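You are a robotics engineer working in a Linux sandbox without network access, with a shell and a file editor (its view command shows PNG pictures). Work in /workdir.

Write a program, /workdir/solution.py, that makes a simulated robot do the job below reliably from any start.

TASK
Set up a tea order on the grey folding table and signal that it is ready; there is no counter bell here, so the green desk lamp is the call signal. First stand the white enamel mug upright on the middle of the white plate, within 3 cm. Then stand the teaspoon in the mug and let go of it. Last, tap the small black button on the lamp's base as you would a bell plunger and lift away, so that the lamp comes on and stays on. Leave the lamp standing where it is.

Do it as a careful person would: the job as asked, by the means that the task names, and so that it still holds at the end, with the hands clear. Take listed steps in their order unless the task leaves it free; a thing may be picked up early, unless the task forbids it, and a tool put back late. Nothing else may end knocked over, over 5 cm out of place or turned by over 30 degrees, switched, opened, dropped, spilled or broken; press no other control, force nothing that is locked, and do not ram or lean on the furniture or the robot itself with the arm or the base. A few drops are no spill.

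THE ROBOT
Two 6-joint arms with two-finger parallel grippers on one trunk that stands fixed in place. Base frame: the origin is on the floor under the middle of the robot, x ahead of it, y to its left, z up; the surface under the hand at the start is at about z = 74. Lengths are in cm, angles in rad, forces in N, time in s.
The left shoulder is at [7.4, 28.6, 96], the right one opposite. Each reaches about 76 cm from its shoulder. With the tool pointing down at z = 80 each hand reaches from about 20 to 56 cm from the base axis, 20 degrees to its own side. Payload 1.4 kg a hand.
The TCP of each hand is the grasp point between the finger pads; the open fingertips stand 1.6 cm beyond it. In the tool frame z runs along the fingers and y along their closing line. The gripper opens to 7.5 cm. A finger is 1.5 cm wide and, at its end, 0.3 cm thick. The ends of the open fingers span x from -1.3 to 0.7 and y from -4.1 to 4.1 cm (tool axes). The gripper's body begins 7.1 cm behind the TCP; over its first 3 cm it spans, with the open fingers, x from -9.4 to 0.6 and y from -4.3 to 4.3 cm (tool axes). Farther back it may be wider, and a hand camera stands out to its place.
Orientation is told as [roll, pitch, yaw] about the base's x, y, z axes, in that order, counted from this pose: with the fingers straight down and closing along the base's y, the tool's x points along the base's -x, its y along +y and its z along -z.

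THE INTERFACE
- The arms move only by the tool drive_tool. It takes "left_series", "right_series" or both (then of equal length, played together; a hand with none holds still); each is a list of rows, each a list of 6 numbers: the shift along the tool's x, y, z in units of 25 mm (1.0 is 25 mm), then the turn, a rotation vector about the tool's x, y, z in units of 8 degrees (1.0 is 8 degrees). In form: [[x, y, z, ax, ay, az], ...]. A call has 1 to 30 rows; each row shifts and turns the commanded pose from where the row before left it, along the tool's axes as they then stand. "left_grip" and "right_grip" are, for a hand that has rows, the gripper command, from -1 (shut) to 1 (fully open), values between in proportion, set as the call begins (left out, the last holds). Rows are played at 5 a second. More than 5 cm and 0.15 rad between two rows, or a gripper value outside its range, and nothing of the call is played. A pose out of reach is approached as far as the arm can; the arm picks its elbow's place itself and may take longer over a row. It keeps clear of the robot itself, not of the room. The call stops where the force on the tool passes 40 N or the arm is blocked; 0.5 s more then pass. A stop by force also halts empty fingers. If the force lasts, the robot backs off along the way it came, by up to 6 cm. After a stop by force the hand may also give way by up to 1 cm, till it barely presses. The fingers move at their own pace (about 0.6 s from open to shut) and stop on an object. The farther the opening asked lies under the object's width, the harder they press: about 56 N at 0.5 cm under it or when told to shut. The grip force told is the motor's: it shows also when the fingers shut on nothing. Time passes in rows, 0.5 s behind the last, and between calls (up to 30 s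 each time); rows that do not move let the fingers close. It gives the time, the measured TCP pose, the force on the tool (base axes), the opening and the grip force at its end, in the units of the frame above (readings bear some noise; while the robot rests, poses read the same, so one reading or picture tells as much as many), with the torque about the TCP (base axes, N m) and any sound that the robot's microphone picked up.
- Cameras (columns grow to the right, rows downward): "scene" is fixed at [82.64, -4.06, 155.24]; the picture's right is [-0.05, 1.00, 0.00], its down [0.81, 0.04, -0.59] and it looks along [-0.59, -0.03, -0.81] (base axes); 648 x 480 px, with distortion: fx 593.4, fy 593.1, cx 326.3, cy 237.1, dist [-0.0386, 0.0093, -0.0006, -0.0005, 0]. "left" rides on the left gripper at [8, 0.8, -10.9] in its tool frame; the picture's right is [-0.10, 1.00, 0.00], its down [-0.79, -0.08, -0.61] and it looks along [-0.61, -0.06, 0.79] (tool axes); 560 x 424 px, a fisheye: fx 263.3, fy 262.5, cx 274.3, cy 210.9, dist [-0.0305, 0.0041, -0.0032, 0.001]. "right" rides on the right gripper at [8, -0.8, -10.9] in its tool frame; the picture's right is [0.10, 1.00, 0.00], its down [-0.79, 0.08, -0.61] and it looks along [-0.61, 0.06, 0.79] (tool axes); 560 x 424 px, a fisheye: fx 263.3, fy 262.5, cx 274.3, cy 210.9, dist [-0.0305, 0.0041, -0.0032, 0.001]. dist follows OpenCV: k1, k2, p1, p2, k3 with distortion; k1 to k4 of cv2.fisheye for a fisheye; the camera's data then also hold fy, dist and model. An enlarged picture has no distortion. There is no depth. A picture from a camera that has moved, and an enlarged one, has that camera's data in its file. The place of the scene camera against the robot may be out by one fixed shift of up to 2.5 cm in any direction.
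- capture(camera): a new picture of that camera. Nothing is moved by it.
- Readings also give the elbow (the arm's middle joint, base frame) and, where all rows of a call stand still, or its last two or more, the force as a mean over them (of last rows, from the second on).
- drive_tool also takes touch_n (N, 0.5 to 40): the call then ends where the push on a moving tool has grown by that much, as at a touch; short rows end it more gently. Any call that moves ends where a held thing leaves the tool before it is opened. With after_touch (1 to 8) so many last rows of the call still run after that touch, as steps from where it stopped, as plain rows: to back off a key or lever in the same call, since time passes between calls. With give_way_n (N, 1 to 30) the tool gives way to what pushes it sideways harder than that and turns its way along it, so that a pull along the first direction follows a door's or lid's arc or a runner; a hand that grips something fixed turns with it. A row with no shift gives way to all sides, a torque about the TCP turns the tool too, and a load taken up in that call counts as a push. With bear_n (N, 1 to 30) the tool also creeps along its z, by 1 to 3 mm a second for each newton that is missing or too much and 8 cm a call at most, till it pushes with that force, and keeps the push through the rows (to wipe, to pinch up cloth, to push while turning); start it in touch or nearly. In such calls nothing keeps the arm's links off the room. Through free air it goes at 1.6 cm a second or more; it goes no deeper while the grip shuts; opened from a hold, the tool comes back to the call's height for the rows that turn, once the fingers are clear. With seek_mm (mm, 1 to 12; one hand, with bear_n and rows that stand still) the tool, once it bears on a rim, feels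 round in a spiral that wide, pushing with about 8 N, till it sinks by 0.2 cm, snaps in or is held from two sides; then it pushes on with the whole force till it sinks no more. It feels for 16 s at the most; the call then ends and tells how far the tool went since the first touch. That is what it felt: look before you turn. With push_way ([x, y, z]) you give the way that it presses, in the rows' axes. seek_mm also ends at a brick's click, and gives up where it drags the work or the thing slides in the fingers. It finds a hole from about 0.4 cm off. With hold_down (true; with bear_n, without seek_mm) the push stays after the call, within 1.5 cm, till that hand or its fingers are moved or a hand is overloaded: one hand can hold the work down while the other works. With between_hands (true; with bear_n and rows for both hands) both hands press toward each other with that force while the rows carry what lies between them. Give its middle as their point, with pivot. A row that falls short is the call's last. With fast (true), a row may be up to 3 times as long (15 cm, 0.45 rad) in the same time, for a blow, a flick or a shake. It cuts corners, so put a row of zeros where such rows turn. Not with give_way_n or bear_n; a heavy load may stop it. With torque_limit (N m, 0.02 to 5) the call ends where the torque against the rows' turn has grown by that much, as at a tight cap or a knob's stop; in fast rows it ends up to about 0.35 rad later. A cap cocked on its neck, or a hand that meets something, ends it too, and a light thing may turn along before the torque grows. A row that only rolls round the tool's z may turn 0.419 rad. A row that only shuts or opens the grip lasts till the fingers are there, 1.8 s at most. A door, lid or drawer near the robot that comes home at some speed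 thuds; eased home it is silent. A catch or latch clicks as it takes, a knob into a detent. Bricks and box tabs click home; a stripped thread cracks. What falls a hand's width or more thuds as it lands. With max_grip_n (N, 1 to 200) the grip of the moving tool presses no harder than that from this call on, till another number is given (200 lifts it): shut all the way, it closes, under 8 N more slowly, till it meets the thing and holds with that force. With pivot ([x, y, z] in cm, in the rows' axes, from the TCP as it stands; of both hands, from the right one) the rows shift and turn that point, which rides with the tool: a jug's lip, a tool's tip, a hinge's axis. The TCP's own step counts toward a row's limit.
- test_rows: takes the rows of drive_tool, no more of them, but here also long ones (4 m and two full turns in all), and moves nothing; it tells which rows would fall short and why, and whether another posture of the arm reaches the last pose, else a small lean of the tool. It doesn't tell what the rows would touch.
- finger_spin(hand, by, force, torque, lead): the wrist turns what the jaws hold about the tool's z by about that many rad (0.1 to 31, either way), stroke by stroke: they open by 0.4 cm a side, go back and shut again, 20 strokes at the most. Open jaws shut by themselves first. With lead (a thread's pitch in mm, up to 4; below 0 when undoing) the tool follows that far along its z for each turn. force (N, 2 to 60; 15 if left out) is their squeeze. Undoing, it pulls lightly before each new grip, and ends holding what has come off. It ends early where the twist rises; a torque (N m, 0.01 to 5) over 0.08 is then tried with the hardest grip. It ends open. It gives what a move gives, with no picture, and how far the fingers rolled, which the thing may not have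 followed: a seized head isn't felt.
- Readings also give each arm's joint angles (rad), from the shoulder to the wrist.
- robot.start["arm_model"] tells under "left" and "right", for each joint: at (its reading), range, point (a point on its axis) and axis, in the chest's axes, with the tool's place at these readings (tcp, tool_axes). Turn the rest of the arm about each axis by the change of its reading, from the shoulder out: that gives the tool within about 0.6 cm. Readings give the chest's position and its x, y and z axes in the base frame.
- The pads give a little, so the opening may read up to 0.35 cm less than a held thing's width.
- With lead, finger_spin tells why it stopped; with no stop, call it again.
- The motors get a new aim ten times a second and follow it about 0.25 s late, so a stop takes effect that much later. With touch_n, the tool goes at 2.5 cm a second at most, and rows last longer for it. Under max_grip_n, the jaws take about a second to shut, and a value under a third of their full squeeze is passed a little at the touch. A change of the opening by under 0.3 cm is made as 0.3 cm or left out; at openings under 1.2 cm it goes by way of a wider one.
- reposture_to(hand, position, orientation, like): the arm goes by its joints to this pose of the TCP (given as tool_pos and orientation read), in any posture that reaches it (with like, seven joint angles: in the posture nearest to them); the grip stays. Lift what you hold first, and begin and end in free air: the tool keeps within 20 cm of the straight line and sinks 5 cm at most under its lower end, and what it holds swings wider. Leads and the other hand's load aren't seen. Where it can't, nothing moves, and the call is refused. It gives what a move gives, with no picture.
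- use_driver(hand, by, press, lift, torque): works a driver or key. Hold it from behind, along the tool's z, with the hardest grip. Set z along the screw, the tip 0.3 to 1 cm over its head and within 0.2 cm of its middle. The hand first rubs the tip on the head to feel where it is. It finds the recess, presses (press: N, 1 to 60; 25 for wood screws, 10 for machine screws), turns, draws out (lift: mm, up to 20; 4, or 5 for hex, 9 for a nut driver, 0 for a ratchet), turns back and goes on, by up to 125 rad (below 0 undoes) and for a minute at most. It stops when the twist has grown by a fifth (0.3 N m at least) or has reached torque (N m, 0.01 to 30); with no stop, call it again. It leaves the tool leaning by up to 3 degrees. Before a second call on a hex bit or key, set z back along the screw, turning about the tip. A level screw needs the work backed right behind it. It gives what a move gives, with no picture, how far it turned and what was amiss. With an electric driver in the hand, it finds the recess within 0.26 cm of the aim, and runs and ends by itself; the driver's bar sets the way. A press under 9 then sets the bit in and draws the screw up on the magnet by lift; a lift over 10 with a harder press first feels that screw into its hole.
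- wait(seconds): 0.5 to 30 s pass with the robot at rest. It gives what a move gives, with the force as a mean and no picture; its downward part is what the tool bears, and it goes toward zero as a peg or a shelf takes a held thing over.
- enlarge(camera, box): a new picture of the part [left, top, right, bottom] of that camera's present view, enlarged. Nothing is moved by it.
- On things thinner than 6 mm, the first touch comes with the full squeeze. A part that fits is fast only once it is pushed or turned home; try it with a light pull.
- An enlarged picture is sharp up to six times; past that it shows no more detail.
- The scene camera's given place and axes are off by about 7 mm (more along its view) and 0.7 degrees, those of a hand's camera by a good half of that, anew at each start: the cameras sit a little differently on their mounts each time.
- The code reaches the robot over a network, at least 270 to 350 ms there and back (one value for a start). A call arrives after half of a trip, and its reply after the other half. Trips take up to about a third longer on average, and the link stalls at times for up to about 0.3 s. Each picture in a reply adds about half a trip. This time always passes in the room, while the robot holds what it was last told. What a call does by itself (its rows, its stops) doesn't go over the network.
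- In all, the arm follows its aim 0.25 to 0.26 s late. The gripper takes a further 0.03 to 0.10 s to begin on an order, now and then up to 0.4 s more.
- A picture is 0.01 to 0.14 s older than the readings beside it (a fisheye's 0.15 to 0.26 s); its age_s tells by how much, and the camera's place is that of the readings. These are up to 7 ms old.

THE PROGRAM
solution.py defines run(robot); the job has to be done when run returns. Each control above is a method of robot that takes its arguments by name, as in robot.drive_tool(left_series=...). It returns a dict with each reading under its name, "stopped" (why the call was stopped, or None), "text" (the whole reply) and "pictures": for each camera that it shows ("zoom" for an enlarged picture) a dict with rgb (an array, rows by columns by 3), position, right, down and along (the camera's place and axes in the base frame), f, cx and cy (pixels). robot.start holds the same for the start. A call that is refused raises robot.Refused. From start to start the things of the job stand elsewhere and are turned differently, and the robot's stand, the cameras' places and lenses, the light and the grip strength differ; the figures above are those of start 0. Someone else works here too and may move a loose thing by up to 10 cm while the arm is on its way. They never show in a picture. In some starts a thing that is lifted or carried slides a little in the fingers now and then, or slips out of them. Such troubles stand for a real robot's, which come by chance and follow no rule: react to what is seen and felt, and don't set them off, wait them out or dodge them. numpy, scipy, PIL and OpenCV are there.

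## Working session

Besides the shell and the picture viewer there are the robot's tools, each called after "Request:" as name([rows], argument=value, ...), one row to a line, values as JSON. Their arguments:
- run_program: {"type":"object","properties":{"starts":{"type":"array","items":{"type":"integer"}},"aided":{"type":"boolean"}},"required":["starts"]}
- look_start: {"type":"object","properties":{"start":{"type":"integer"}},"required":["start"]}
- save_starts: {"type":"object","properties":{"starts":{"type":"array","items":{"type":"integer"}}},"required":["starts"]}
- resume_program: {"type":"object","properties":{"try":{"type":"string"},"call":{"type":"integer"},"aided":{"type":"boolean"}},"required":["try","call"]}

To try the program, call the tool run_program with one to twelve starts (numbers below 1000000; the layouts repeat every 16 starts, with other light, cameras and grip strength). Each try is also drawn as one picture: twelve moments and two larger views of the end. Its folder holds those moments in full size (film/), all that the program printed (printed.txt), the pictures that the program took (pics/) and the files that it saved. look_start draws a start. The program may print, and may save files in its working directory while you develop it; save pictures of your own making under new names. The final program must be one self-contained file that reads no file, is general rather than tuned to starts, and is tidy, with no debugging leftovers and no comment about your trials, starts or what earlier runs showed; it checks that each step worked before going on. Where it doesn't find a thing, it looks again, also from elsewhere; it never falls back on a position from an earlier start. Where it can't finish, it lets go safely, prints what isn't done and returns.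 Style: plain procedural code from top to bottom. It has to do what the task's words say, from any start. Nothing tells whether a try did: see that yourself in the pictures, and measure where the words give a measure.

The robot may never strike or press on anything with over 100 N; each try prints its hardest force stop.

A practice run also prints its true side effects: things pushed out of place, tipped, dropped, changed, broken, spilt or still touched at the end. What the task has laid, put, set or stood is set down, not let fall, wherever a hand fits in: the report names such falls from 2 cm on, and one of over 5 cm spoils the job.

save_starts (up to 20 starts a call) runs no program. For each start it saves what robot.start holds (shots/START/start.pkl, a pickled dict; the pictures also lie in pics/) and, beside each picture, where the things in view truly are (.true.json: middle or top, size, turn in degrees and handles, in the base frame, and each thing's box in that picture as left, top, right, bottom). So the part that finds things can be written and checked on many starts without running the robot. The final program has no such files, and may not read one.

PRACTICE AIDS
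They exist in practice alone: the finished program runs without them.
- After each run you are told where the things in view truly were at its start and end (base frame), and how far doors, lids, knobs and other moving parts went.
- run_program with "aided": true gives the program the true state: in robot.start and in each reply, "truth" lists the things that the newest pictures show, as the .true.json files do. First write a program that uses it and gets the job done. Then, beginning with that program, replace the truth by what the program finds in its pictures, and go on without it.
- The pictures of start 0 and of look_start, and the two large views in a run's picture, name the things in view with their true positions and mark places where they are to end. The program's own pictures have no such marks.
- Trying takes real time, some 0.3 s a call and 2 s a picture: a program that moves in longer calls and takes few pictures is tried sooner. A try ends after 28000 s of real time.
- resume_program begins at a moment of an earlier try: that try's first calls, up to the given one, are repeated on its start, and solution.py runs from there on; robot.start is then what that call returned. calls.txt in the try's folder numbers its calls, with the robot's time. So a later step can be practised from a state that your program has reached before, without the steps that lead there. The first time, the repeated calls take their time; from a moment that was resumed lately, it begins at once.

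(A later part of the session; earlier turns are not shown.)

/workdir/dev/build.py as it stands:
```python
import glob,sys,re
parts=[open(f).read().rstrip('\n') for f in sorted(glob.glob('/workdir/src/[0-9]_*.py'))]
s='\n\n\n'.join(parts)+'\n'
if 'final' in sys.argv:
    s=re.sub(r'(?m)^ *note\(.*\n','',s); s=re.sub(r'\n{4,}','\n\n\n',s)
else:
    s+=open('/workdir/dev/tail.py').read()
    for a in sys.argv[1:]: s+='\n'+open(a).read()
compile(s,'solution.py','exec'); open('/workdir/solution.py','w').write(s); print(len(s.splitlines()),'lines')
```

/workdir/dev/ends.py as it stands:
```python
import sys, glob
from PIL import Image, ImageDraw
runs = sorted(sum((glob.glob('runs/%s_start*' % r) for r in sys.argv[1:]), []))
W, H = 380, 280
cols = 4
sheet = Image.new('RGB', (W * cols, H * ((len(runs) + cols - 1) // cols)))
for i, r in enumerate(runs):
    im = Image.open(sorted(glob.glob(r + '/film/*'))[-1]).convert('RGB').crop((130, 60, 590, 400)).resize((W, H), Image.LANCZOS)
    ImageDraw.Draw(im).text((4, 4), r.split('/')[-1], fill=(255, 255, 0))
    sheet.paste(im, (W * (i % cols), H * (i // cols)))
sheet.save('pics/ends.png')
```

View /workdir/pics/ends.png

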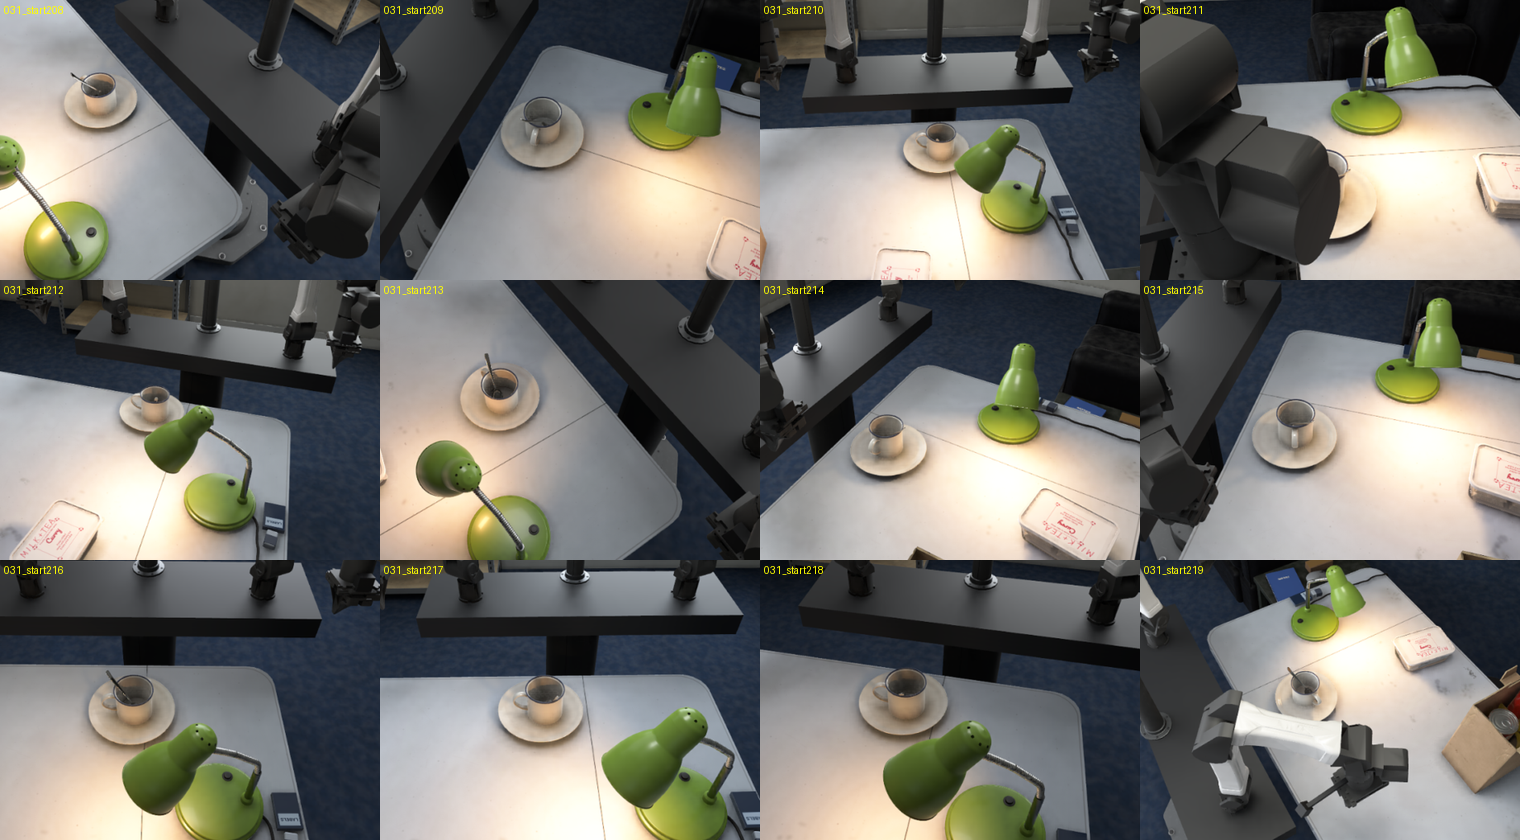

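Request:
run_program(starts=[220,221,222,223,1308,1309,1310,1311,1312,1313,1315,1318], aided=false)

```text
start 220: the program ran to its end; ended at 243 s after 141 calls; force stops 0; side effects: none; picture: runs/032_start220/film.png
truly, at the start (base frame, cm): enamel mug middle [59.9, -7.0, 78.0], turned -90.0 degrees; side plate middle [33.2, -13.5, 75.0], turned 131.0 degrees; teaspoon middle [38.3, 17.9, 74.7], turned 91.0 degrees; lamp button middle [54.2, 12.3, 76.6], slid to -0.0 (shut 0.0, open 0.3); lamp neck middle [59.5, 13.7, 91.3], turned to 0.2 degrees (shut -35.0, open 30.0); lamp gooseneck middle [60.7, 8.2, 96.7], turned to -0.0 degrees (shut -70.0, open 70.0); lamp shade middle [62.7, 1.4, 97.9], turned to 0.0 degrees (shut -50.0, open 40.0); desk lamp middle [59.2, 10.3, 80.8], turned -90.0 degrees; packet of labels middle [60.8, 23.6, 74.6], turned -90.0 degrees
truly, at the end (base frame, cm): enamel mug middle [32.9, -13.8, 78.6], turned -101.0 degrees; side plate middle [33.2, -13.5, 75.0], turned 131.0 degrees; teaspoon middle [33.6, -14.9, 80.9], turned 86.0 degrees; lamp button middle [54.2, 12.3, 76.6], slid to -0.0 (shut 0.0, open 0.3); lamp neck middle [59.5, 13.7, 91.3], turned to 0.3 degrees (shut -35.0, open 30.0); packet of labels middle [60.8, 23.6, 74.6], turned -90.0 degrees; lamp gooseneck middle [60.7, 8.2, 96.7], turned to -0.0 degrees (shut -70.0, open 70.0)
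truly, parts that move: lamp button slides from 0 (shut) to 3 (open) mm: -0 at the start, -0 to -0 on the way, -0 at the end; lamp neck turns from -35 (shut) to 30 (open) degrees: 0.2 at the start, 0.2 to 0.3 on the way, 0.3 at the end; lamp gooseneck turns from -70 (shut) to 70 (open) degrees: -0 at the start, -0 to -0 on the way, -0 at the end; lamp shade turns from -50 (shut) to 40 (open) degrees: 0 at the start, 0 to 0.1 on the way, 0.1 at the end
Done: mug on the plate
Done: teaspoon in the mug
Done: lamp on

start 221: the program ran to its end; ended at 320 s after 190 calls; force stops 0; side effects: none; picture: runs/032_start221/film.png
truly, at the start (base frame, cm): enamel mug middle [69.7, -9.4, 78.0], turned -90.0 degrees; side plate middle [47.7, -17.2, 75.0], turned 18.0 degrees; teaspoon middle [46.6, 10.4, 74.7], turned -119.0 degrees; lamp button middle [59.2, 17.3, 76.6], slid to -0.0 (shut 0.0, open 0.3); lamp gooseneck middle [65.7, 13.2, 96.7], turned to -0.0 degrees (shut -70.0, open 70.0); lamp neck middle [64.5, 18.7, 91.3], turned to 0.2 degrees (shut -35.0, open 30.0); lamp shade middle [67.7, 6.4, 97.9], turned to 0.0 degrees (shut -50.0, open 40.0)
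truly, at the end (base frame, cm): enamel mug middle [48.3, -17.8, 78.6], turned -80.0 degrees; side plate middle [47.7, -17.2, 75.0], turned 18.0 degrees; teaspoon middle [50.4, -18.0, 81.0], turned 152.0 degrees; lamp button middle [59.2, 17.3, 76.6], slid to -0.0 (shut 0.0, open 0.3); lamp neck middle [64.5, 18.7, 91.3], turned to 0.3 degrees (shut -35.0, open 30.0)
truly, parts that move: lamp button slides from 0 (shut) to 3 (open) mm: -0 at the start, -0 to -0 on the way, -0 at the end; lamp gooseneck turns from -70 (shut) to 70 (open) degrees: -0 at the start, -0 to -0 on the way, -0 at the end; lamp neck turns from -35 (shut) to 30 (open) degrees: 0.2 at the start, 0.2 to 0.3 on the way, 0.3 at the end; lamp shade turns from -50 (shut) to 40 (open) degrees: 0 at the start, 0 to 0.1 on the way, 0.1 at the end; locking tongue turns from 0 (shut) to 60 (open) degrees: -6 at the start, -6 to -6 on the way, -6 at the end
Done: mug on the plate
Done: teaspoon in the mug
Done: lamp on

start 222: the program ran to its end; ended at 234 s after 137 calls; force stops 0; side effects: none; picture: runs/032_start222/film.png
truly, at the start (base frame, cm): enamel mug middle [60.6, -7.6, 78.0], turned -90.0 degrees; side plate middle [34.9, -7.9, 75.0], turned 24.0 degrees; teaspoon middle [45.8, 13.8, 74.7], turned 98.0 degrees; lamp button middle [54.2, 12.3, 76.6], slid to -0.0 (shut 0.0, open 0.3); lamp gooseneck middle [60.7, 8.2, 96.7], turned to -0.0 degrees (shut -70.0, open 70.0); lamp neck middle [59.5, 13.7, 91.3], turned to 0.2 degrees (shut -35.0, open 30.0); lamp shade middle [62.7, 1.4, 97.9], turned to 0.0 degrees (shut -50.0, open 40.0); desk lamp middle [59.2, 10.3, 80.8], turned -90.0 degrees
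truly, at the end (base frame, cm): enamel mug middle [34.8, -8.3, 78.6], turned -100.0 degrees; side plate middle [34.9, -7.9, 75.0], turned 24.0 degrees; teaspoon middle [35.2, -9.5, 80.9], turned 96.0 degrees; lamp button middle [54.1, 12.3, 76.6], slid to -0.0 (shut 0.0, open 0.3); lamp neck middle [59.4, 13.7, 91.3], turned to 0.3 degrees (shut -35.0, open 30.0); packet of labels middle [60.8, 23.6, 74.6], turned -90.0 degrees; lamp gooseneck middle [60.7, 8.2, 96.7], turned to -0.0 degrees (shut -70.0, open 70.0)
truly, parts that move: lamp button slides from 0 (shut) to 3 (open) mm: -0 at the start, -0 to -0 on the way, -0 at the end; lamp gooseneck turns from -70 (shut) to 70 (open) degrees: -0 at the start, -0 to -0 on the way, -0 at the end; lamp neck turns from -35 (shut) to 30 (open) degrees: 0.2 at the start, 0.2 to 0.3 on the way, 0.3 at the end; lamp shade turns from -50 (shut) to 40 (open) degrees: 0 at the start, 0 to 0.1 on the way, 0.1 at the end
Done: mug on the plate
Done: teaspoon in the mug
Done: lamp on

start 223: the program ran to its end; ended at 240 s after 143 calls; force stops 0; side effects: none; picture: runs/032_start223/film.png
truly, at the start (base frame, cm): enamel mug middle [52.9, -18.5, 78.0], turned -90.0 degrees; side plate middle [33.3, -0.7, 75.0], turned -67.0 degrees; teaspoon middle [34.0, 28.1, 74.7], turned -174.0 degrees; lamp button middle [54.2, 22.3, 76.6], slid to -0.0 (shut 0.0, open 0.3); lamp gooseneck middle [60.7, 18.2, 96.7], turned to -0.0 degrees (shut -70.0, open 70.0); lamp neck middle [59.5, 23.7, 91.3], turned to 0.2 degrees (shut -35.0, open 30.0); lamp shade middle [62.7, 11.4, 97.9], turned to 0.0 degrees (shut -50.0, open 40.0); desk lamp middle [59.2, 20.3, 80.8], turned -90.0 degrees
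truly, at the end (base frame, cm): enamel mug middle [33.7, -1.2, 78.6], turned -80.0 degrees; side plate middle [33.3, -0.7, 75.0], turned -67.0 degrees; teaspoon middle [35.8, 0.4, 80.8], turned -170.0 degrees; lamp button middle [54.2, 22.3, 76.6], slid to -0.0 (shut 0.0, open 0.3); lamp neck middle [59.5, 23.7, 91.3], turned to 0.3 degrees (shut -35.0, open 30.0); lamp gooseneck middle [60.7, 18.2, 96.7], turned to -0.0 degrees (shut -70.0, open 70.0); packet of labels middle [60.8, 33.6, 74.6], turned -90.0 degrees; desk lamp middle [59.2, 20.3, 80.8], turned -90.0 degrees
truly, parts that move: lamp button slides from 0 (shut) to 3 (open) mm: -0 at the start, -0 to -0 on the way, -0 at the end; lamp gooseneck turns from -70 (shut) to 70 (open) degrees: -0 at the start, -0 to -0 on the way, -0 at the end; lamp neck turns from -35 (shut) to 30 (open) degrees: 0.2 at the start, 0.2 to 0.3 on the way, 0.3 at the end; lamp shade turns from -50 (shut) to 40 (open) degrees: 0 at the start, 0 to 0.1 on the way, 0.1 at the end; locking tongue turns from 0 (shut) to 60 (open) degrees: -6 at the start, -6 to -6 on the way, -6 at the end; locking tab turns from 0 (shut) to 90 (open) degrees: -0 at the start, -0 to -0 on the way, -0 at the end
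Done: mug on the plate
Done: teaspoon in the mug
Done: lamp on

start 1308: the program ran to its end; ended at 231 s after 141 calls; force stops 0; side effects: none; picture: runs/032_start1308/film.png
truly, at the start (base frame, cm): enamel mug middle [59.9, -7.0, 78.0], turned -90.0 degrees; side plate middle [33.2, -13.5, 75.0], turned 131.0 degrees; teaspoon middle [38.3, 17.9, 74.7], turned 91.0 degrees; lamp button middle [54.2, 12.3, 76.6], slid to -0.0 (shut 0.0, open 0.3); lamp neck middle [59.5, 13.7, 91.3], turned to 0.2 degrees (shut -35.0, open 30.0); lamp gooseneck middle [60.7, 8.2, 96.7], turned to -0.0 degrees (shut -70.0, open 70.0); lamp shade middle [62.7, 1.4, 97.9], turned to 0.0 degrees (shut -50.0, open 40.0); desk lamp middle [59.2, 10.3, 80.8], turned -90.0 degrees; packet of labels middle [60.8, 23.6, 74.6], turned -90.0 degrees
truly, at the end (base frame, cm): enamel mug middle [33.4, -13.9, 78.6], turned -101.0 degrees; side plate middle [33.2, -13.5, 75.0], turned 131.0 degrees; teaspoon middle [33.9, -15.2, 81.0], turned 85.0 degrees; lamp button middle [54.1, 12.3, 76.6], slid to -0.0 (shut 0.0, open 0.3); lamp neck middle [59.4, 13.7, 91.3], turned to 0.3 degrees (shut -35.0, open 30.0); packet of labels middle [60.8, 23.6, 74.6], turned -90.0 degrees; lamp gooseneck middle [60.6, 8.2, 96.7], turned to -0.0 degrees (shut -70.0, open 70.0)
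truly, parts that move: lamp button slides from 0 (shut) to 3 (open) mm: -0 at the start, -0 to -0 on the way, -0 at the end; lamp neck turns from -35 (shut) to 30 (open) degrees: 0.2 at the start, 0.2 to 0.3 on the way, 0.3 at the end; lamp gooseneck turns from -70 (shut) to 70 (open) degrees: -0 at the start, -0 to -0 on the way, -0 at the end; lamp shade turns from -50 (shut) to 40 (open) degrees: 0 at the start, 0 to 0.1 on the way, 0.1 at the end
Done: mug on the plate
Done: teaspoon in the mug
Done: lamp on

start 1309: the program ran to its end; ended at 255 s after 147 calls; force stops 0; side effects: none; picture: runs/032_start1309/film.png
truly, at the start (base frame, cm): enamel mug middle [69.7, -9.4, 78.0], turned -90.0 degrees; side plate middle [47.7, -17.2, 75.0], turned 18.0 degrees; teaspoon middle [46.6, 10.4, 74.7], turned -119.0 degrees; lamp button middle [59.2, 17.3, 76.6], slid to -0.0 (shut 0.0, open 0.3); lamp gooseneck middle [65.7, 13.2, 96.7], turned to -0.0 degrees (shut -70.0, open 70.0); lamp neck middle [64.5, 18.7, 91.3], turned to 0.2 degrees (shut -35.0, open 30.0); lamp shade middle [67.7, 6.4, 97.9], turned to 0.0 degrees (shut -50.0, open 40.0)
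truly, at the end (base frame, cm): enamel mug middle [48.6, -18.3, 78.6], turned -88.0 degrees; side plate middle [47.7, -17.2, 75.0], turned 18.0 degrees; teaspoon middle [50.0, -18.3, 80.5], turned 164.0 degrees; lamp button middle [59.2, 17.3, 76.6], slid to -0.0 (shut 0.0, open 0.3); lamp neck middle [64.5, 18.7, 91.3], turned to 0.3 degrees (shut -35.0, open 30.0)
truly, parts that move: lamp button slides from 0 (shut) to 3 (open) mm: -0 at the start, -0 to -0 on the way, -0 at the end; lamp gooseneck turns from -70 (shut) to 70 (open) degrees: -0 at the start, -0 to -0 on the way, -0 at the end; lamp neck turns from -35 (shut) to 30 (open) degrees: 0.2 at the start, 0.2 to 0.3 on the way, 0.3 at the end; lamp shade turns from -50 (shut) to 40 (open) degrees: 0 at the start, 0 to 0.1 on the way, 0.1 at the end
Done: mug on the plate
Done: teaspoon in the mug
Done: lamp on

start 1310: the program ran to its end; ended at 1017 s after 557 calls; force stops 0; side effects: teaspoon on the floor; teaspoon was dropped, not set down; picture: runs/032_start1310/film.png
truly, at the start (base frame, cm): enamel mug middle [60.6, -7.6, 78.0], turned -90.0 degrees; side plate middle [34.9, -7.9, 75.0], turned 24.0 degrees; teaspoon middle [45.8, 13.8, 74.7], turned 98.0 degrees; lamp button middle [54.2, 12.3, 76.6], slid to -0.0 (shut 0.0, open 0.3); lamp neck middle [59.5, 13.7, 91.3], turned to 0.2 degrees (shut -35.0, open 30.0); lamp gooseneck middle [60.7, 8.2, 96.7], turned to -0.0 degrees (shut -70.0, open 70.0); lamp shade middle [62.7, 1.4, 97.9], turned to 0.0 degrees (shut -50.0, open 40.0); desk lamp middle [59.2, 10.3, 80.8], turned -90.0 degrees
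truly, at the end (base frame, cm): enamel mug middle [34.9, -8.8, 78.6], turned -94.0 degrees; side plate middle [34.9, -7.9, 75.0], turned 25.0 degrees; lamp button middle [54.2, 12.3, 76.6], slid to -0.0 (shut 0.0, open 0.3); lamp neck middle [59.5, 13.7, 91.3], turned to 0.2 degrees (shut -35.0, open 30.0); packet of labels middle [60.8, 23.6, 74.6], turned -90.0 degrees; lamp gooseneck middle [60.7, 8.2, 96.7], turned to -0.0 degrees (shut -70.0, open 70.0)
truly, parts that move: lamp button slides from 0 (shut) to 3 (open) mm: -0 at the start, -0 to -0 on the way, -0 at the end; lamp neck turns from -35 (shut) to 30 (open) degrees: 0.2 at the start, 0.2 to 0.2 on the way, 0.2 at the end; lamp gooseneck turns from -70 (shut) to 70 (open) degrees: -0 at the start, -0 to -0 on the way, -0 at the end; lamp shade turns from -50 (shut) to 40 (open) degrees: 0 at the start, 0 to 0 on the way, 0 at the end; locking tongue turns from 0 (shut) to 60 (open) degrees: -6 at the start, -6 to -6 on the way, -6 at the end
Trying the mug again: the mug is no longer where it was
Trying the mug again: the mug did not come along: stopped in row 5 (right hand): the held thing left the tool; the commanded pose is now the measured one
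Done: mug on the plate
Trying the teaspoon again: the teaspoon did not come along: the fingers are empty
Trying the teaspoon again: the right hand did not arrive: stopped in row 15 (left hand): the held thing left the tool; the commanded pose is now the measured one
Trying the teaspoon again: the teaspoon is not to be seen
Trying the teaspoon again: the teaspoon is not to be seen
Trying the teaspoon again: the teaspoon is not to be seen
Trying the teaspoon again: the teaspoon is not to be seen
Trying the teaspoon again: the teaspoon is not to be seen
Trying the teaspoon again: the teaspoon is not to be seen
Trying the teaspoon again: the teaspoon is not to be seen
Trying the teaspoon again: the teaspoon is not to be seen
Trying the teaspoon again: the teaspoon is not to be seen
Trying the teaspoon again: the teaspoon is not to be seen
Not done: teaspoon in the mug, lamp on (the teaspoon does not stand in the mug)

start 1311: the program ran to its end; ended at 465 s after 268 calls; force stops 0; side effects: none; picture: runs/032_start1311/film.png
truly, at the start (base frame, cm): enamel mug middle [52.9, -18.5, 78.0], turned -90.0 degrees; side plate middle [33.3, -0.7, 75.0], turned -67.0 degrees; teaspoon middle [34.0, 28.1, 74.7], turned -174.0 degrees; lamp button middle [54.2, 22.3, 76.6], slid to -0.0 (shut 0.0, open 0.3); lamp gooseneck middle [60.7, 18.2, 96.7], turned to -0.0 degrees (shut -70.0, open 70.0); lamp neck middle [59.5, 23.7, 91.3], turned to 0.2 degrees (shut -35.0, open 30.0); lamp shade middle [62.7, 11.4, 97.9], turned to 0.0 degrees (shut -50.0, open 40.0); desk lamp middle [59.2, 20.3, 80.8], turned -90.0 degrees
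truly, at the end (base frame, cm): enamel mug middle [33.3, -1.5, 78.6], turned -82.0 degrees; side plate middle [33.3, -0.7, 75.0], turned -67.0 degrees; teaspoon middle [33.8, -1.3, 80.2], turned 147.0 degrees; lamp button middle [54.2, 22.3, 76.6], slid to -0.0 (shut 0.0, open 0.3); lamp neck middle [59.5, 23.7, 91.3], turned to 0.3 degrees (shut -35.0, open 30.0); lamp gooseneck middle [60.7, 18.2, 96.7], turned to -0.0 degrees (shut -70.0, open 70.0); packet of labels middle [60.8, 33.6, 74.6], turned -90.0 degrees; desk lamp middle [59.2, 20.3, 80.8], turned -90.0 degrees
truly, parts that move: lamp button slides from 0 (shut) to 3 (open) mm: -0 at the start, -0 to -0 on the way, -0 at the end; lamp gooseneck turns from -70 (shut) to 70 (open) degrees: -0 at the start, -0 to -0 on the way, -0 at the end; lamp neck turns from -35 (shut) to 30 (open) degrees: 0.2 at the start, 0.2 to 0.3 on the way, 0.3 at the end; lamp shade turns from -50 (shut) to 40 (open) degrees: 0 at the start, 0 to 0.1 on the way, 0.1 at the end; locking tongue turns from 0 (shut) to 60 (open) degrees: -6 at the start, -6 to -6 on the way, -6 at the end; locking tab turns from 0 (shut) to 90 (open) degrees: -0 at the start, -0 to -0 on the way, -0 at the end
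Trying the mug again: the mug is no longer where it was
Done: mug on the plate
Trying the teaspoon again: the teaspoon did not come along: stopped in row 7 (left hand): the held thing left the tool; the commanded pose is now the measured one
Trying the teaspoon again: the teaspoon did not come along: stopped in row 7 (left hand): the held thing left the tool; the commanded pose is now the measured one
Trying the teaspoon again: the left hand did not arrive: stopped in row 6 (left hand): the held thing left the tool; the commanded pose is now the measured one
Trying the teaspoon again: the left hand did not arrive: stopped in row 6 (left hand): the held thing left the tool; the commanded pose is now the measured one
Done: teaspoon in the mug
Done: lamp on

start 1312: the program ran to its end; ended at 266 s after 160 calls; force stops 0; side effects: none; picture: runs/032_start1312/film.png
truly, at the start (base frame, cm): enamel mug middle [54.6, -20.8, 78.0], turned -90.0 degrees; side plate middle [34.6, -20.0, 75.0], turned -73.0 degrees; teaspoon middle [23.9, 15.1, 74.7], turned -93.0 degrees; lamp button middle [54.2, 12.3, 76.6], slid to -0.0 (shut 0.0, open 0.3); lamp gooseneck middle [60.7, 8.2, 96.7], turned to -0.0 degrees (shut -70.0, open 70.0); lamp neck middle [59.5, 13.7, 91.3], turned to 0.2 degrees (shut -35.0, open 30.0); lamp shade middle [62.7, 1.4, 97.9], turned to 0.0 degrees (shut -50.0, open 40.0); desk lamp middle [59.2, 10.3, 80.8], turned -90.0 degrees
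truly, at the end (base frame, cm): enamel mug middle [35.2, -20.5, 78.6], turned -85.0 degrees; side plate middle [34.6, -20.0, 75.0], turned -73.0 degrees; teaspoon middle [37.1, -20.6, 80.8], turned 160.0 degrees; lamp button middle [54.2, 12.3, 76.6], slid to -0.0 (shut 0.0, open 0.3); lamp neck middle [59.5, 13.7, 91.3], turned to 0.3 degrees (shut -35.0, open 30.0); packet of labels middle [60.8, 23.6, 74.6], turned -90.0 degrees
truly, parts that move: lamp button slides from 0 (shut) to 3 (open) mm: -0 at the start, -0 to -0 on the way, -0 at the end; lamp gooseneck turns from -70 (shut) to 70 (open) degrees: -0 at the start, -0 to -0 on the way, -0 at the end; lamp neck turns from -35 (shut) to 30 (open) degrees: 0.2 at the start, 0.2 to 0.3 on the way, 0.3 at the end; lamp shade turns from -50 (shut) to 40 (open) degrees: 0 at the start, 0 to 0.1 on the way, 0.1 at the end; locking tongue turns from 0 (shut) to 60 (open) degrees: -6 at the start, -6 to -6 on the way, -6 at the end; locking tab turns from 0 (shut) to 90 (open) degrees: -0 at the start, -0 to -0 on the way, -0 at the end
Trying the mug again: the mug is no longer where it was
Done: mug on the plate
Done: teaspoon in the mug
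Done: lamp on

start 1313: the program ran to its end; ended at 317 s after 187 calls; force stops 0; side effects: none; picture: runs/032_start1313/film.png
truly, at the start (base frame, cm): enamel mug middle [56.9, -7.5, 78.0], turned -90.0 degrees; side plate middle [32.6, 5.2, 75.0], turned -151.0 degrees; teaspoon middle [32.4, 24.4, 74.7], turned 2.0 degrees; lamp button middle [54.2, 22.3, 76.6], slid to -0.0 (shut 0.0, open 0.3); lamp neck middle [59.5, 23.7, 91.3], turned to 0.2 degrees (shut -35.0, open 30.0); lamp gooseneck middle [60.7, 18.2, 96.7], turned to -0.0 degrees (shut -70.0, open 70.0); lamp shade middle [62.7, 11.4, 97.9], turned to 0.0 degrees (shut -50.0, open 40.0); desk lamp middle [59.2, 20.3, 80.8], turned -90.0 degrees; packet of labels middle [60.8, 33.6, 74.6], turned -90.0 degrees
truly, at the end (base frame, cm): enamel mug middle [32.6, 5.0, 78.6], turned -92.0 degrees; side plate middle [32.6, 5.2, 75.0], turned -151.0 degrees; teaspoon middle [31.8, 4.5, 80.6], turned 55.0 degrees; lamp button middle [54.2, 22.3, 76.6], slid to -0.0 (shut 0.0, open 0.3); lamp neck middle [59.4, 23.7, 91.3], turned to 0.3 degrees (shut -35.0, open 30.0); lamp gooseneck middle [60.7, 18.2, 96.7], turned to -0.0 degrees (shut -70.0, open 70.0); packet of labels middle [60.8, 33.6, 74.6], turned -90.0 degrees; desk lamp middle [59.2, 20.3, 80.8], turned -90.0 degrees; lamp shade middle [62.6, 11.4, 97.8], turned to 0.1 degrees (shut -50.0, open 40.0)
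truly, parts that move: lamp button slides from 0 (shut) to 3 (open) mm: -0 at the start, -0 to -0 on the way, -0 at the end; lamp neck turns from -35 (shut) to 30 (open) degrees: 0.2 at the start, 0.2 to 0.3 on the way, 0.3 at the end; lamp gooseneck turns from -70 (shut) to 70 (open) degrees: -0 at the start, -0 to -0 on the way, -0 at the end; lamp shade turns from -50 (shut) to 40 (open) degrees: 0 at the start, 0 to 0.1 on the way, 0.1 at the end; locking tongue turns from 0 (shut) to 60 (open) degrees: -6 at the start, -6 to -6 on the way, -6 at the end
Trying the mug again: the mug is no longer where it was
Done: mug on the plate
Trying the teaspoon again: the teaspoon did not come along: stopped in row 6 (left hand): the held thing left the tool; the commanded pose is now the measured one
Done: teaspoon in the mug
Done: lamp on

start 1315: the program ran to its end; ended at 249 s after 147 calls; force stops 0; side effects: none; picture: runs/032_start1315/film.png
truly, at the start (base frame, cm): enamel mug middle [64.5, -9.0, 78.0], turned -90.0 degrees; side plate middle [44.8, -12.8, 75.0], turned -88.0 degrees; teaspoon middle [36.1, 5.5, 74.7], turned 46.0 degrees; lamp button middle [54.2, 17.3, 76.6], slid to -0.0 (shut 0.0, open 0.3); lamp gooseneck middle [60.7, 13.2, 96.7], turned to -0.0 degrees (shut -70.0, open 70.0); lamp neck middle [59.5, 18.7, 91.3], turned to 0.2 degrees (shut -35.0, open 30.0); lamp shade middle [62.7, 6.4, 97.9], turned to 0.0 degrees (shut -50.0, open 40.0); desk lamp middle [59.2, 15.3, 80.8], turned -90.0 degrees; packet of labels middle [60.8, 28.6, 74.6], turned -90.0 degrees
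truly, at the end (base frame, cm): enamel mug middle [45.2, -13.6, 78.6], turned -87.0 degrees; side plate middle [44.8, -12.8, 75.0], turned -88.0 degrees; teaspoon middle [46.3, -14.1, 80.7], turned 122.0 degrees; lamp button middle [54.2, 17.3, 76.6], slid to -0.0 (shut 0.0, open 0.3); lamp neck middle [59.5, 18.7, 91.3], turned to 0.3 degrees (shut -35.0, open 30.0); packet of labels middle [60.8, 28.6, 74.6], turned -90.0 degrees; lamp gooseneck middle [60.7, 13.2, 96.7], turned to -0.0 degrees (shut -70.0, open 70.0)
truly, parts that move: lamp button slides from 0 (shut) to 3 (open) mm: -0 at the start, -0 to -0 on the way, -0 at the end; lamp gooseneck turns from -70 (shut) to 70 (open) degrees: -0 at the start, -0 to -0 on the way, -0 at the end; lamp neck turns from -35 (shut) to 30 (open) degrees: 0.2 at the start, 0.2 to 0.3 on the way, 0.3 at the end; lamp shade turns from -50 (shut) to 40 (open) degrees: 0 at the start, 0 to 0.1 on the way, 0.1 at the end; locking tongue turns from 0 (shut) to 60 (open) degrees: -6 at the start, -6 to -6 on the way, -6 at the end; locking tab turns from 0 (shut) to 90 (open) degrees: -0 at the start, -0 to -0 on the way, -0 at the end
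Trying the mug again: the mug is no longer where it was
Done: mug on the plate
Done: teaspoon in the mug
Done: lamp on

start 1318: the program ran to its end; ended at 243 s after 143 calls; force stops 0; side effects: none; picture: runs/032_start1318/film.png
truly, at the start (base frame, cm): enamel mug middle [61.3, -6.4, 78.0], turned -90.0 degrees; side plate middle [35.9, -16.4, 75.0], turned 106.0 degrees; teaspoon middle [30.2, 21.9, 74.7], turned -119.0 degrees; lamp button middle [54.2, 12.3, 76.6], slid to -0.0 (shut 0.0, open 0.3); lamp neck middle [59.5, 13.7, 91.3], turned to 0.2 degrees (shut -35.0, open 30.0); lamp gooseneck middle [60.7, 8.2, 96.7], turned to -0.0 degrees (shut -70.0, open 70.0); lamp shade middle [62.7, 1.4, 97.9], turned to 0.0 degrees (shut -50.0, open 40.0); desk lamp middle [59.2, 10.3, 80.8], turned -90.0 degrees; packet of labels middle [60.8, 23.6, 74.6], turned -90.0 degrees
truly, at the end (base frame, cm): enamel mug middle [36.3, -16.9, 78.6], turned -97.0 degrees; side plate middle [35.9, -16.4, 75.0], turned 106.0 degrees; teaspoon middle [38.2, -16.6, 80.5], turned 176.0 degrees; lamp button middle [54.2, 12.3, 76.6], slid to -0.0 (shut 0.0, open 0.3); lamp neck middle [59.5, 13.7, 91.3], turned to 0.3 degrees (shut -35.0, open 30.0); packet of labels middle [60.8, 23.6, 74.6], turned -90.0 degrees
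truly, parts that move: lamp button slides from 0 (shut) to 3 (open) mm: -0 at the start, -0 to -0 on the way, -0 at the end; lamp neck turns from -35 (shut) to 30 (open) degrees: 0.2 at the start, 0.2 to 0.3 on the way, 0.3 at the end; lamp gooseneck turns from -70 (shut) to 70 (open) degrees: -0 at the start, -0 to -0 on the way, -0 at the end; lamp shade turns from -50 (shut) to 40 (open) degrees: 0 at the start, 0 to 0.1 on the way, 0.1 at the end
Done: mug on the plate
Done: teaspoon in the mug
Done: lamp on
```

```bash
cd /workdir && d=runs/032_start1310; ls $d/film; sed -n 105,200p $d/calls.txt | awk '{printf "%s:%s:%s ", $1,$2,substr($4,1,1)}'; echo; ls $d/pics | grep png | sed -n 38,80p | tr '\n' ' '; cat $d/pics/$(ls $d/pics | grep json | sed -n 50p) | tr -d ' \n' | cut -c1-400
```

```text
00_0s.png
01_48s.png
02_74s.png
03_114s.png
04_162s.png
05_222s.png
06_352s.png
07_460s.png
08_573s.png
09_712s.png
10_836s.png
11_1017s.png
105:171.0:d 106:172.0:d 107:173.1:d 108:174.1:d 109:175.3:d 110:177.2:d 111:179.4:d 112:182.8:d 113:183.1:c 114:185.1:d 115:187.2:d 116:187.5:c 117:190.5:d 118:190.8:c 119:197.7:d 120:201.5:d 121:201.8:c 122:204.6:d 123:204.9:c 124:207.4:d 125:210.4:d 126:213.1:d 127:213.4:c 128:214.8:d 129:216.0:d 130:217.2:d 131:218.5:d 132:219.9:d 133:220.9:d 134:222.0:d 135:223.0:d 136:224.1:d 137:225.9:d 138:228.1:d 139:232.6:d 140:236.8:d 141:237.2:c 142:238.6:d 143:243.6:d 144:246.3:d 145:246.6:c 146:249.6:d 147:249.9:c 148:252.1:d 149:252.5:c 150:255.8:d 151:256.1:c 152:257.6:d 153:261.9:d 154:265.8:d 155:270.6:d 156:270.9:c 157:273.9:d 158:274.2:c 159:276.6:d 160:276.9:c 161:280.2:d 162:280.5:c 163:282.0:d 164:285.5:d 165:285.8:c 166:288.6:d 167:289.0:c 168:292.3:d 169:292.7:c 170:295.6:d 171:295.9:c 172:298.1:d 173:298.4:c 174:301.6:d 175:301.9:c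 176:303.4:d 177:303.7:c 178:306.8:d 179:307.1:c 180:310.5:d 181:310.8:c 182:315.1:d 183:315.4:c 184:318.1:d 185:318.4:c 186:319.9:d 187:320.1:c 188:324.0:d 189:324.3:c 190:327.7:d 191:328.1:c 192:332.0:d 193:332.3:c 194:334.4:d 195:334.6:c 196:337.9:d 197:338.2:c 198:344.2:d 199:348.8:d 200:349.1:c 
093_right.png 096_right.png 098_left.png 102_left.png 103_right.png 104_scene.png 113_left.png 114_right.png 115_scene.png 117_left.png 118_right.png 119_scene.png 132_scene.png 135_right.png 137_right.png 141_left.png 143_left.png 148_left.png 164_right.png 168_right.png 171_right.png 173_right.png 175_right.png 181_left.png 183_left.png 185_left.png 188_left.png 191_left.png 193_left.png 195_left.png 198_left.png 200_left.png 202_left.png 204_left.png 206_left.png 208_left.png 211_left.png 213_left.png 215_left.png 217_left.png 219_left.png 222_left.png 224_left.png {"position":[67.67,-56.51,155.63],"right":[0.8678,0.497,0.0],"down":[0.3736,-0.6523,-0.6595],"along":[-0.3277,0.5722,-0.7517],"f":620.1,"cx":326.3,"cy":237.1,"fy":619.9,"dist":[-0.0386,0.0093,-0.0006,-0.0005,0],"model":"radial","age_s":0.059}
```

View /workdir/runs/032_start1310/film.png

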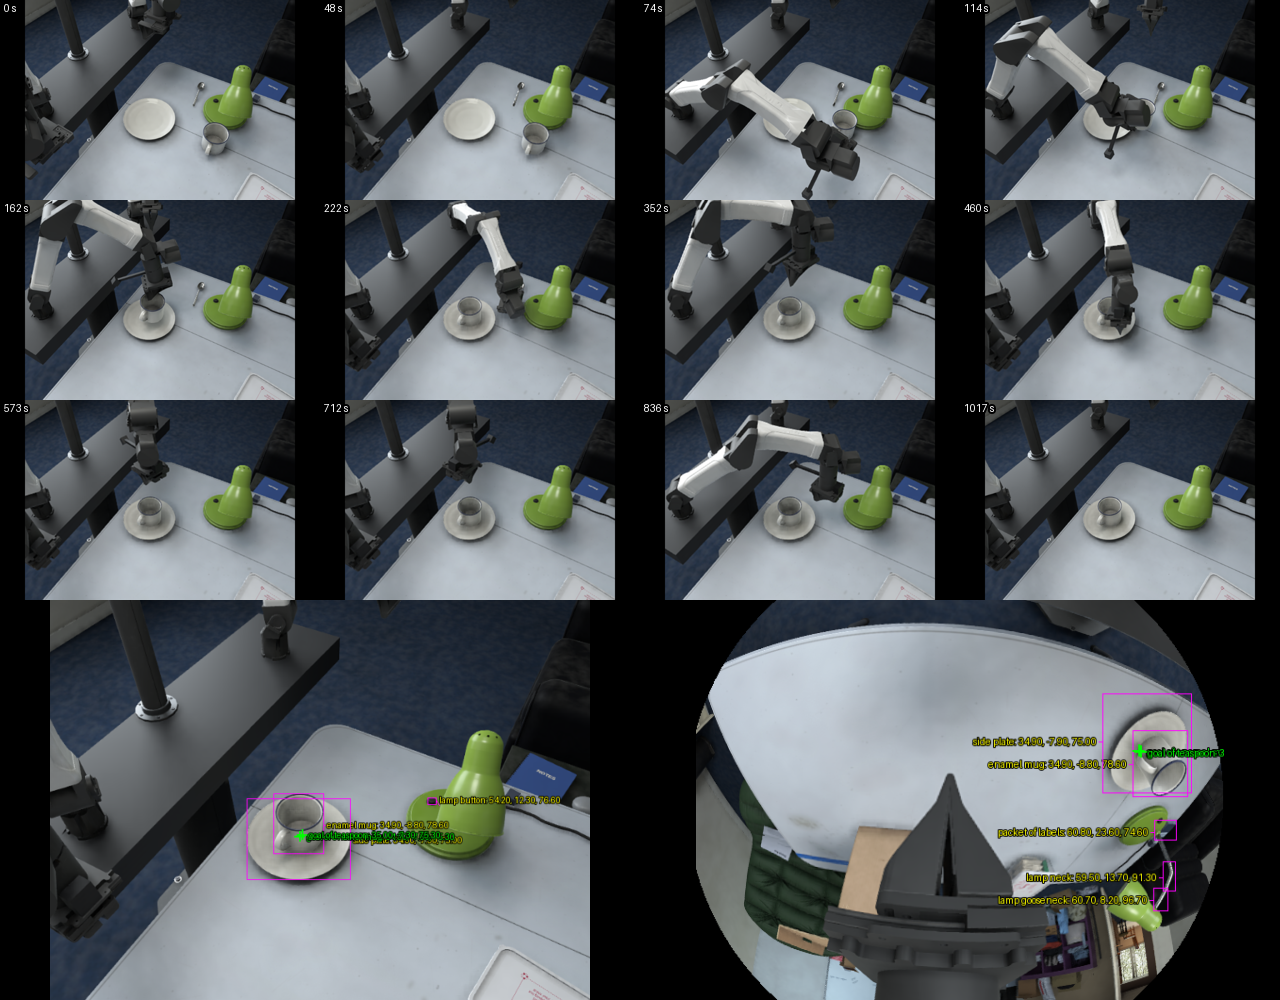

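```bash
cd /workdir && python3 dev/ends.py 032 && cp pics/ends.png pics/ends032.png && python3 dev/build.py
```

```text
1669 lines
```

Request:
run_program(starts=[1310], aided=true)

```text
start 1310: the program ran to its end; ended at 231 s after 136 calls; force stops 0; side effects: none; picture: runs/033_start1310/film.png
truly, at the start (base frame, cm): enamel mug middle [60.6, -7.6, 78.0], turned -90.0 degrees; side plate middle [34.9, -7.9, 75.0], turned 24.0 degrees; teaspoon middle [45.8, 13.8, 74.7], turned 98.0 degrees; lamp button middle [54.2, 12.3, 76.6], slid to -0.0 (shut 0.0, open 0.3); lamp neck middle [59.5, 13.7, 91.3], turned to 0.2 degrees (shut -35.0, open 30.0); lamp gooseneck middle [60.7, 8.2, 96.7], turned to -0.0 degrees (shut -70.0, open 70.0); lamp shade middle [62.7, 1.4, 97.9], turned to 0.0 degrees (shut -50.0, open 40.0); desk lamp middle [59.2, 10.3, 80.8], turned -90.0 degrees
truly, at the end (base frame, cm): enamel mug middle [35.1, -8.2, 78.6], turned -98.0 degrees; side plate middle [34.9, -7.9, 75.0], turned 24.0 degrees; teaspoon middle [34.9, -8.2, 80.3], turned 110.0 degrees; lamp button middle [54.2, 12.3, 76.6], slid to -0.0 (shut 0.0, open 0.3); lamp neck middle [59.5, 13.7, 91.3], turned to 0.2 degrees (shut -35.0, open 30.0); packet of labels middle [60.8, 23.6, 74.6], turned -90.0 degrees; lamp gooseneck middle [60.7, 8.2, 96.7], turned to 0.0 degrees (shut -70.0, open 70.0)
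truly, parts that move: lamp button slides from 0 (shut) to 3 (open) mm: -0 at the start, -0 to -0 on the way, -0 at the end; lamp neck turns from -35 (shut) to 30 (open) degrees: 0.2 at the start, 0.2 to 0.2 on the way, 0.2 at the end; lamp gooseneck turns from -70 (shut) to 70 (open) degrees: -0 at the start, -0 to -0 on the way, 0 at the end; lamp shade turns from -50 (shut) to 40 (open) degrees: 0 at the start, 0 to 0.1 on the way, 0.1 at the end
Done: mug on the plate
Done: teaspoon in the mug
Done: lamp on
```

```bash
cd /workdir && cat > solution.py <<'EOF'
import numpy as np
def line(r):
    t = [(x['centre'], x.get('yaw'), x.get('tilt')) for x in r.get('truth', []) if 'teaspoon' in x['name']]
    print(round(r['t'], 1), r['left_tool_pos'], np.degrees(r['left_orientation']).round(), r['left_opening'], t, r['stopped'])
def run(robot):
    line(robot.start)
    robot.capture(camera='left'); robot.capture(camera='scene')
    for i in range(12):
        r = robot.drive_tool(right_series=[[0] * 6])
        line(r)
EOF
```

```text
(no output)
```

Request:
resume_program(try="032_start1310", call=139, aided=true)

```text
start 1310: the program ran to its end; ended at 246 s after 14 calls; force stops 0; side effects: teaspoon is still touched; picture: runs/034_start1310/film.png
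truly, at the start (base frame, cm): enamel mug middle [60.6, -7.6, 78.0], turned -90.0 degrees; side plate middle [34.9, -7.9, 75.0], turned 24.0 degrees; teaspoon middle [45.8, 13.8, 74.7], turned 98.0 degrees; lamp button middle [54.2, 12.3, 76.6], slid to -0.0 (shut 0.0, open 0.3); lamp neck middle [59.5, 13.7, 91.3], turned to 0.2 degrees (shut -35.0, open 30.0); lamp gooseneck middle [60.7, 8.2, 96.7], turned to -0.0 degrees (shut -70.0, open 70.0); lamp shade middle [62.7, 1.4, 97.9], turned to 0.0 degrees (shut -50.0, open 40.0); desk lamp middle [59.2, 10.3, 80.8], turned -90.0 degrees
truly, at the end (base frame, cm): enamel mug middle [34.9, -8.8, 78.6], turned -94.0 degrees; side plate middle [34.9, -7.9, 75.0], turned 25.0 degrees; teaspoon middle [35.3, -10.3, 90.9], turned 133.0 degrees; lamp button middle [54.2, 12.3, 76.6], slid to -0.0 (shut 0.0, open 0.3); lamp shade middle [62.7, 1.4, 97.9], turned to 0.0 degrees (shut -50.0, open 40.0); lamp gooseneck middle [60.7, 8.2, 96.7], turned to -0.0 degrees (shut -70.0, open 70.0); lamp neck middle [59.5, 13.7, 91.3], turned to 0.2 degrees (shut -35.0, open 30.0); desk lamp middle [59.2, 10.3, 80.8], turned -90.0 degrees
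truly, parts that move: lamp button slides from 0 (shut) to 3 (open) mm: -0 at the start, -0 to -0 on the way, -0 at the end; lamp neck turns from -35 (shut) to 30 (open) degrees: 0.2 at the start, 0.2 to 0.2 on the way, 0.2 at the end; lamp gooseneck turns from -70 (shut) to 70 (open) degrees: -0 at the start, -0 to -0 on the way, -0 at the end; lamp shade turns from -50 (shut) to 40 (open) degrees: 0 at the start, 0 to 0 on the way, 0 at the end; locking tongue turns from 0 (shut) to 60 (open) degrees: -6 at the start, -6 to -6 on the way, -6 at the end; locking tab turns from 0 (shut) to 90 (open) degrees: -0 at the start, -0 to -0 on the way, -0 at the end
232.6 [35.08, -9.21, 96.4] [ -1. -45. -78.] 0.07 [([35.3, -10.3, 90.8], 133.0, 97)] None
234.6 [35.08, -9.21, 96.39] [ -1. -45. -78.] 0.07 [([35.3, -10.3, 90.8], 133.0, 97)] None
235.6 [35.09, -9.2, 96.39] [ -1. -45. -78.] 0.07 [([35.3, -10.3, 90.8], 133.0, 97)] None
236.6 [35.09, -9.2, 96.39] [ -1. -45. -78.] 0.07 [([35.3, -10.3, 90.8], 133.0, 97)] None
237.6 [35.09, -9.19, 96.39] [ -1. -45. -78.] 0.07 [([35.3, -10.3, 90.8], 133.0, 97)] None
238.6 [35.09, -9.19, 96.39] [ -1. -45. -78.] 0.07 [([35.3, -10.3, 90.8], 133.0, 97)] None
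239.7 [35.09, -9.18, 96.39] [ -1. -45. -78.] 0.07 [([35.3, -10.3, 90.8], 133.0, 97)] None
240.7 [35.09, -9.18, 96.39] [ -1. -45. -78.] 0.07 [([35.3, -10.3, 90.9], 133.0, 97)] None
241.7 [35.09, -9.17, 96.39] [ -1. -45. -78.] 0.07 [([35.3, -10.3, 90.9], 133.0, 97)] None
242.7 [35.09, -9.17, 96.39] [ -1. -45. -78.] 0.07 [([35.3, -10.3, 90.9], 133.0, 97)] None
243.7 [35.09, -9.17, 96.4] [ -1. -45. -78.] 0.07 [([35.3, -10.3, 90.9], 133.0, 97)] None
244.8 [35.09, -9.16, 96.4] [ -1. -45. -78.] 0.07 [([35.3, -10.3, 90.9], 133.0, 97)] None
245.8 [35.09, -9.16, 96.4] [ -1. -45. -78.] 0.07 [([35.3, -10.3, 90.9], 133.0, 97)] None
```

```bash
cd /workdir && ls runs/034_start1310/pics | grep png; ls runs/032_start1310/pics | grep png | sed -n 50,58p | tr '\n' ' '; python3 - <<'EOF'
from PIL import Image
import glob
a=sorted(glob.glob('/workdir/runs/034_start1310/pics/*left.png'))[-1]; b=sorted(glob.glob('/workdir/runs/034_start1310/pics/*scene.png'))[-1]
fs=['/workdir/runs/032_start1310/pics/148_left.png','/workdir/runs/032_start1310/pics/188_left.png',a]
s=Image.new('RGB',(420*3+318,318))
for i,f in enumerate(fs): s.paste(Image.open(f).convert('RGB').resize((420,318)),(420*i,0))
s.paste(Image.open(b).convert('RGB').crop((160,80,400,320)).resize((318,318)),(1260,0)); s.save('/workdir/pics/a.png')
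EOF
cat > solution.py <<'EOF'
import numpy as np
def run(robot):
    r = robot.start
    t = [(x['centre'], x.get('yaw'), x.get('tilt')) for x in r.get('truth', []) if 'teaspoon' in x['name']]
    print(round(r['t'], 1), r['left_tool_pos'], np.degrees(r['left_orientation']).round(), r['left_opening'], r['left_finger_force'], t, r['stopped'])
    robot.capture(camera='left')
EOF
```

```text
168_left.png
169_scene.png
132_scene.png 135_right.png 137_right.png 141_left.png 143_left.png 148_left.png 164_right.png 168_right.png 171_right.png 
```

View /workdir/pics/a.png

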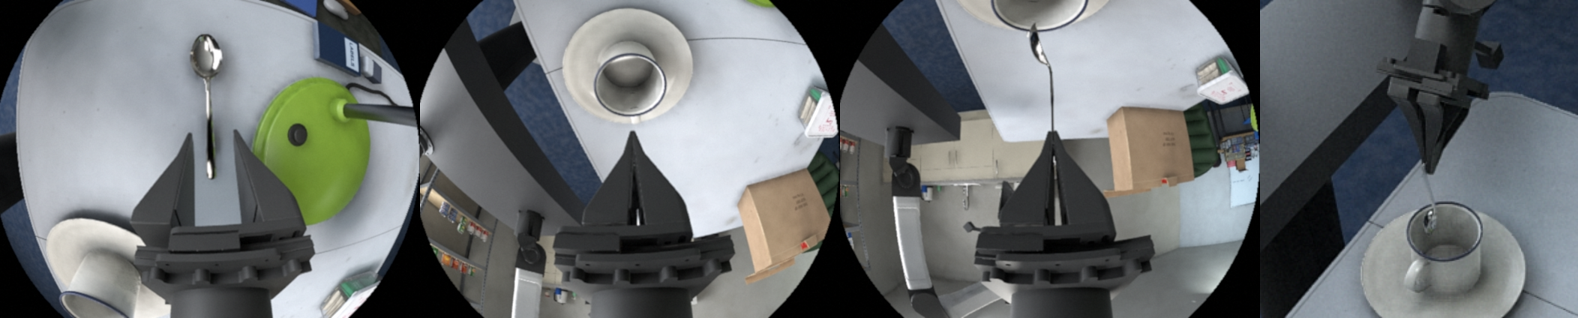

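Request:
resume_program(try="032_start1310", call=138, aided=true)

```text
start 1310: the program ran to its end; ended at 229 s after 1 calls; force stops 0; side effects: teaspoon is still touched; picture: runs/035_start1310/film.png
truly, at the start (base frame, cm): enamel mug middle [60.6, -7.6, 78.0], turned -90.0 degrees; side plate middle [34.9, -7.9, 75.0], turned 24.0 degrees; teaspoon middle [45.8, 13.8, 74.7], turned 98.0 degrees; lamp button middle [54.2, 12.3, 76.6], slid to -0.0 (shut 0.0, open 0.3); lamp neck middle [59.5, 13.7, 91.3], turned to 0.2 degrees (shut -35.0, open 30.0); lamp gooseneck middle [60.7, 8.2, 96.7], turned to -0.0 degrees (shut -70.0, open 70.0); lamp shade middle [62.7, 1.4, 97.9], turned to 0.0 degrees (shut -50.0, open 40.0); desk lamp middle [59.2, 10.3, 80.8], turned -90.0 degrees
truly, at the end (base frame, cm): enamel mug middle [34.9, -8.8, 78.6], turned -94.0 degrees; side plate middle [34.9, -7.9, 75.0], turned 25.0 degrees; teaspoon middle [45.1, 13.9, 77.8], turned 109.0 degrees; lamp button middle [54.2, 12.3, 76.6], slid to -0.0 (shut 0.0, open 0.3); desk lamp middle [59.2, 10.3, 80.8], turned -90.0 degrees; lamp neck middle [59.5, 13.7, 91.3], turned to 0.2 degrees (shut -35.0, open 30.0); packet of labels middle [60.8, 23.6, 74.6], turned -90.0 degrees; lamp gooseneck middle [60.7, 8.2, 96.7], turned to -0.0 degrees (shut -70.0, open 70.0); pencil eraser middle [67.5, 23.1, 74.8], turned -98.0 degrees; lamp shade middle [62.7, 1.4, 97.9], turned to 0.0 degrees (shut -50.0, open 40.0); mint tea sachet middle [80.1, -16.7, 76.9], turned -99.0 degrees
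truly, parts that move: lamp button slides from 0 (shut) to 3 (open) mm: -0 at the start, -0 to -0 on the way, -0 at the end; lamp neck turns from -35 (shut) to 30 (open) degrees: 0.2 at the start, 0.2 to 0.2 on the way, 0.2 at the end; lamp gooseneck turns from -70 (shut) to 70 (open) degrees: -0 at the start, -0 to -0 on the way, -0 at the end; lamp shade turns from -50 (shut) to 40 (open) degrees: 0 at the start, 0 to 0 on the way, 0 at the end; locking tongue turns from 0 (shut) to 60 (open) degrees: -6 at the start, -6 to -6 on the way, -6 at the end; locking tab turns from 0 (shut) to 90 (open) degrees: -0 at the start, -0 to -0 on the way, -0 at the end
228.1 [45.46, 11.05, 78.77] [ 10.  24. -75.] 0.17 51.5 [([45.1, 13.9, 77.8], 109.0, 84)] None
```

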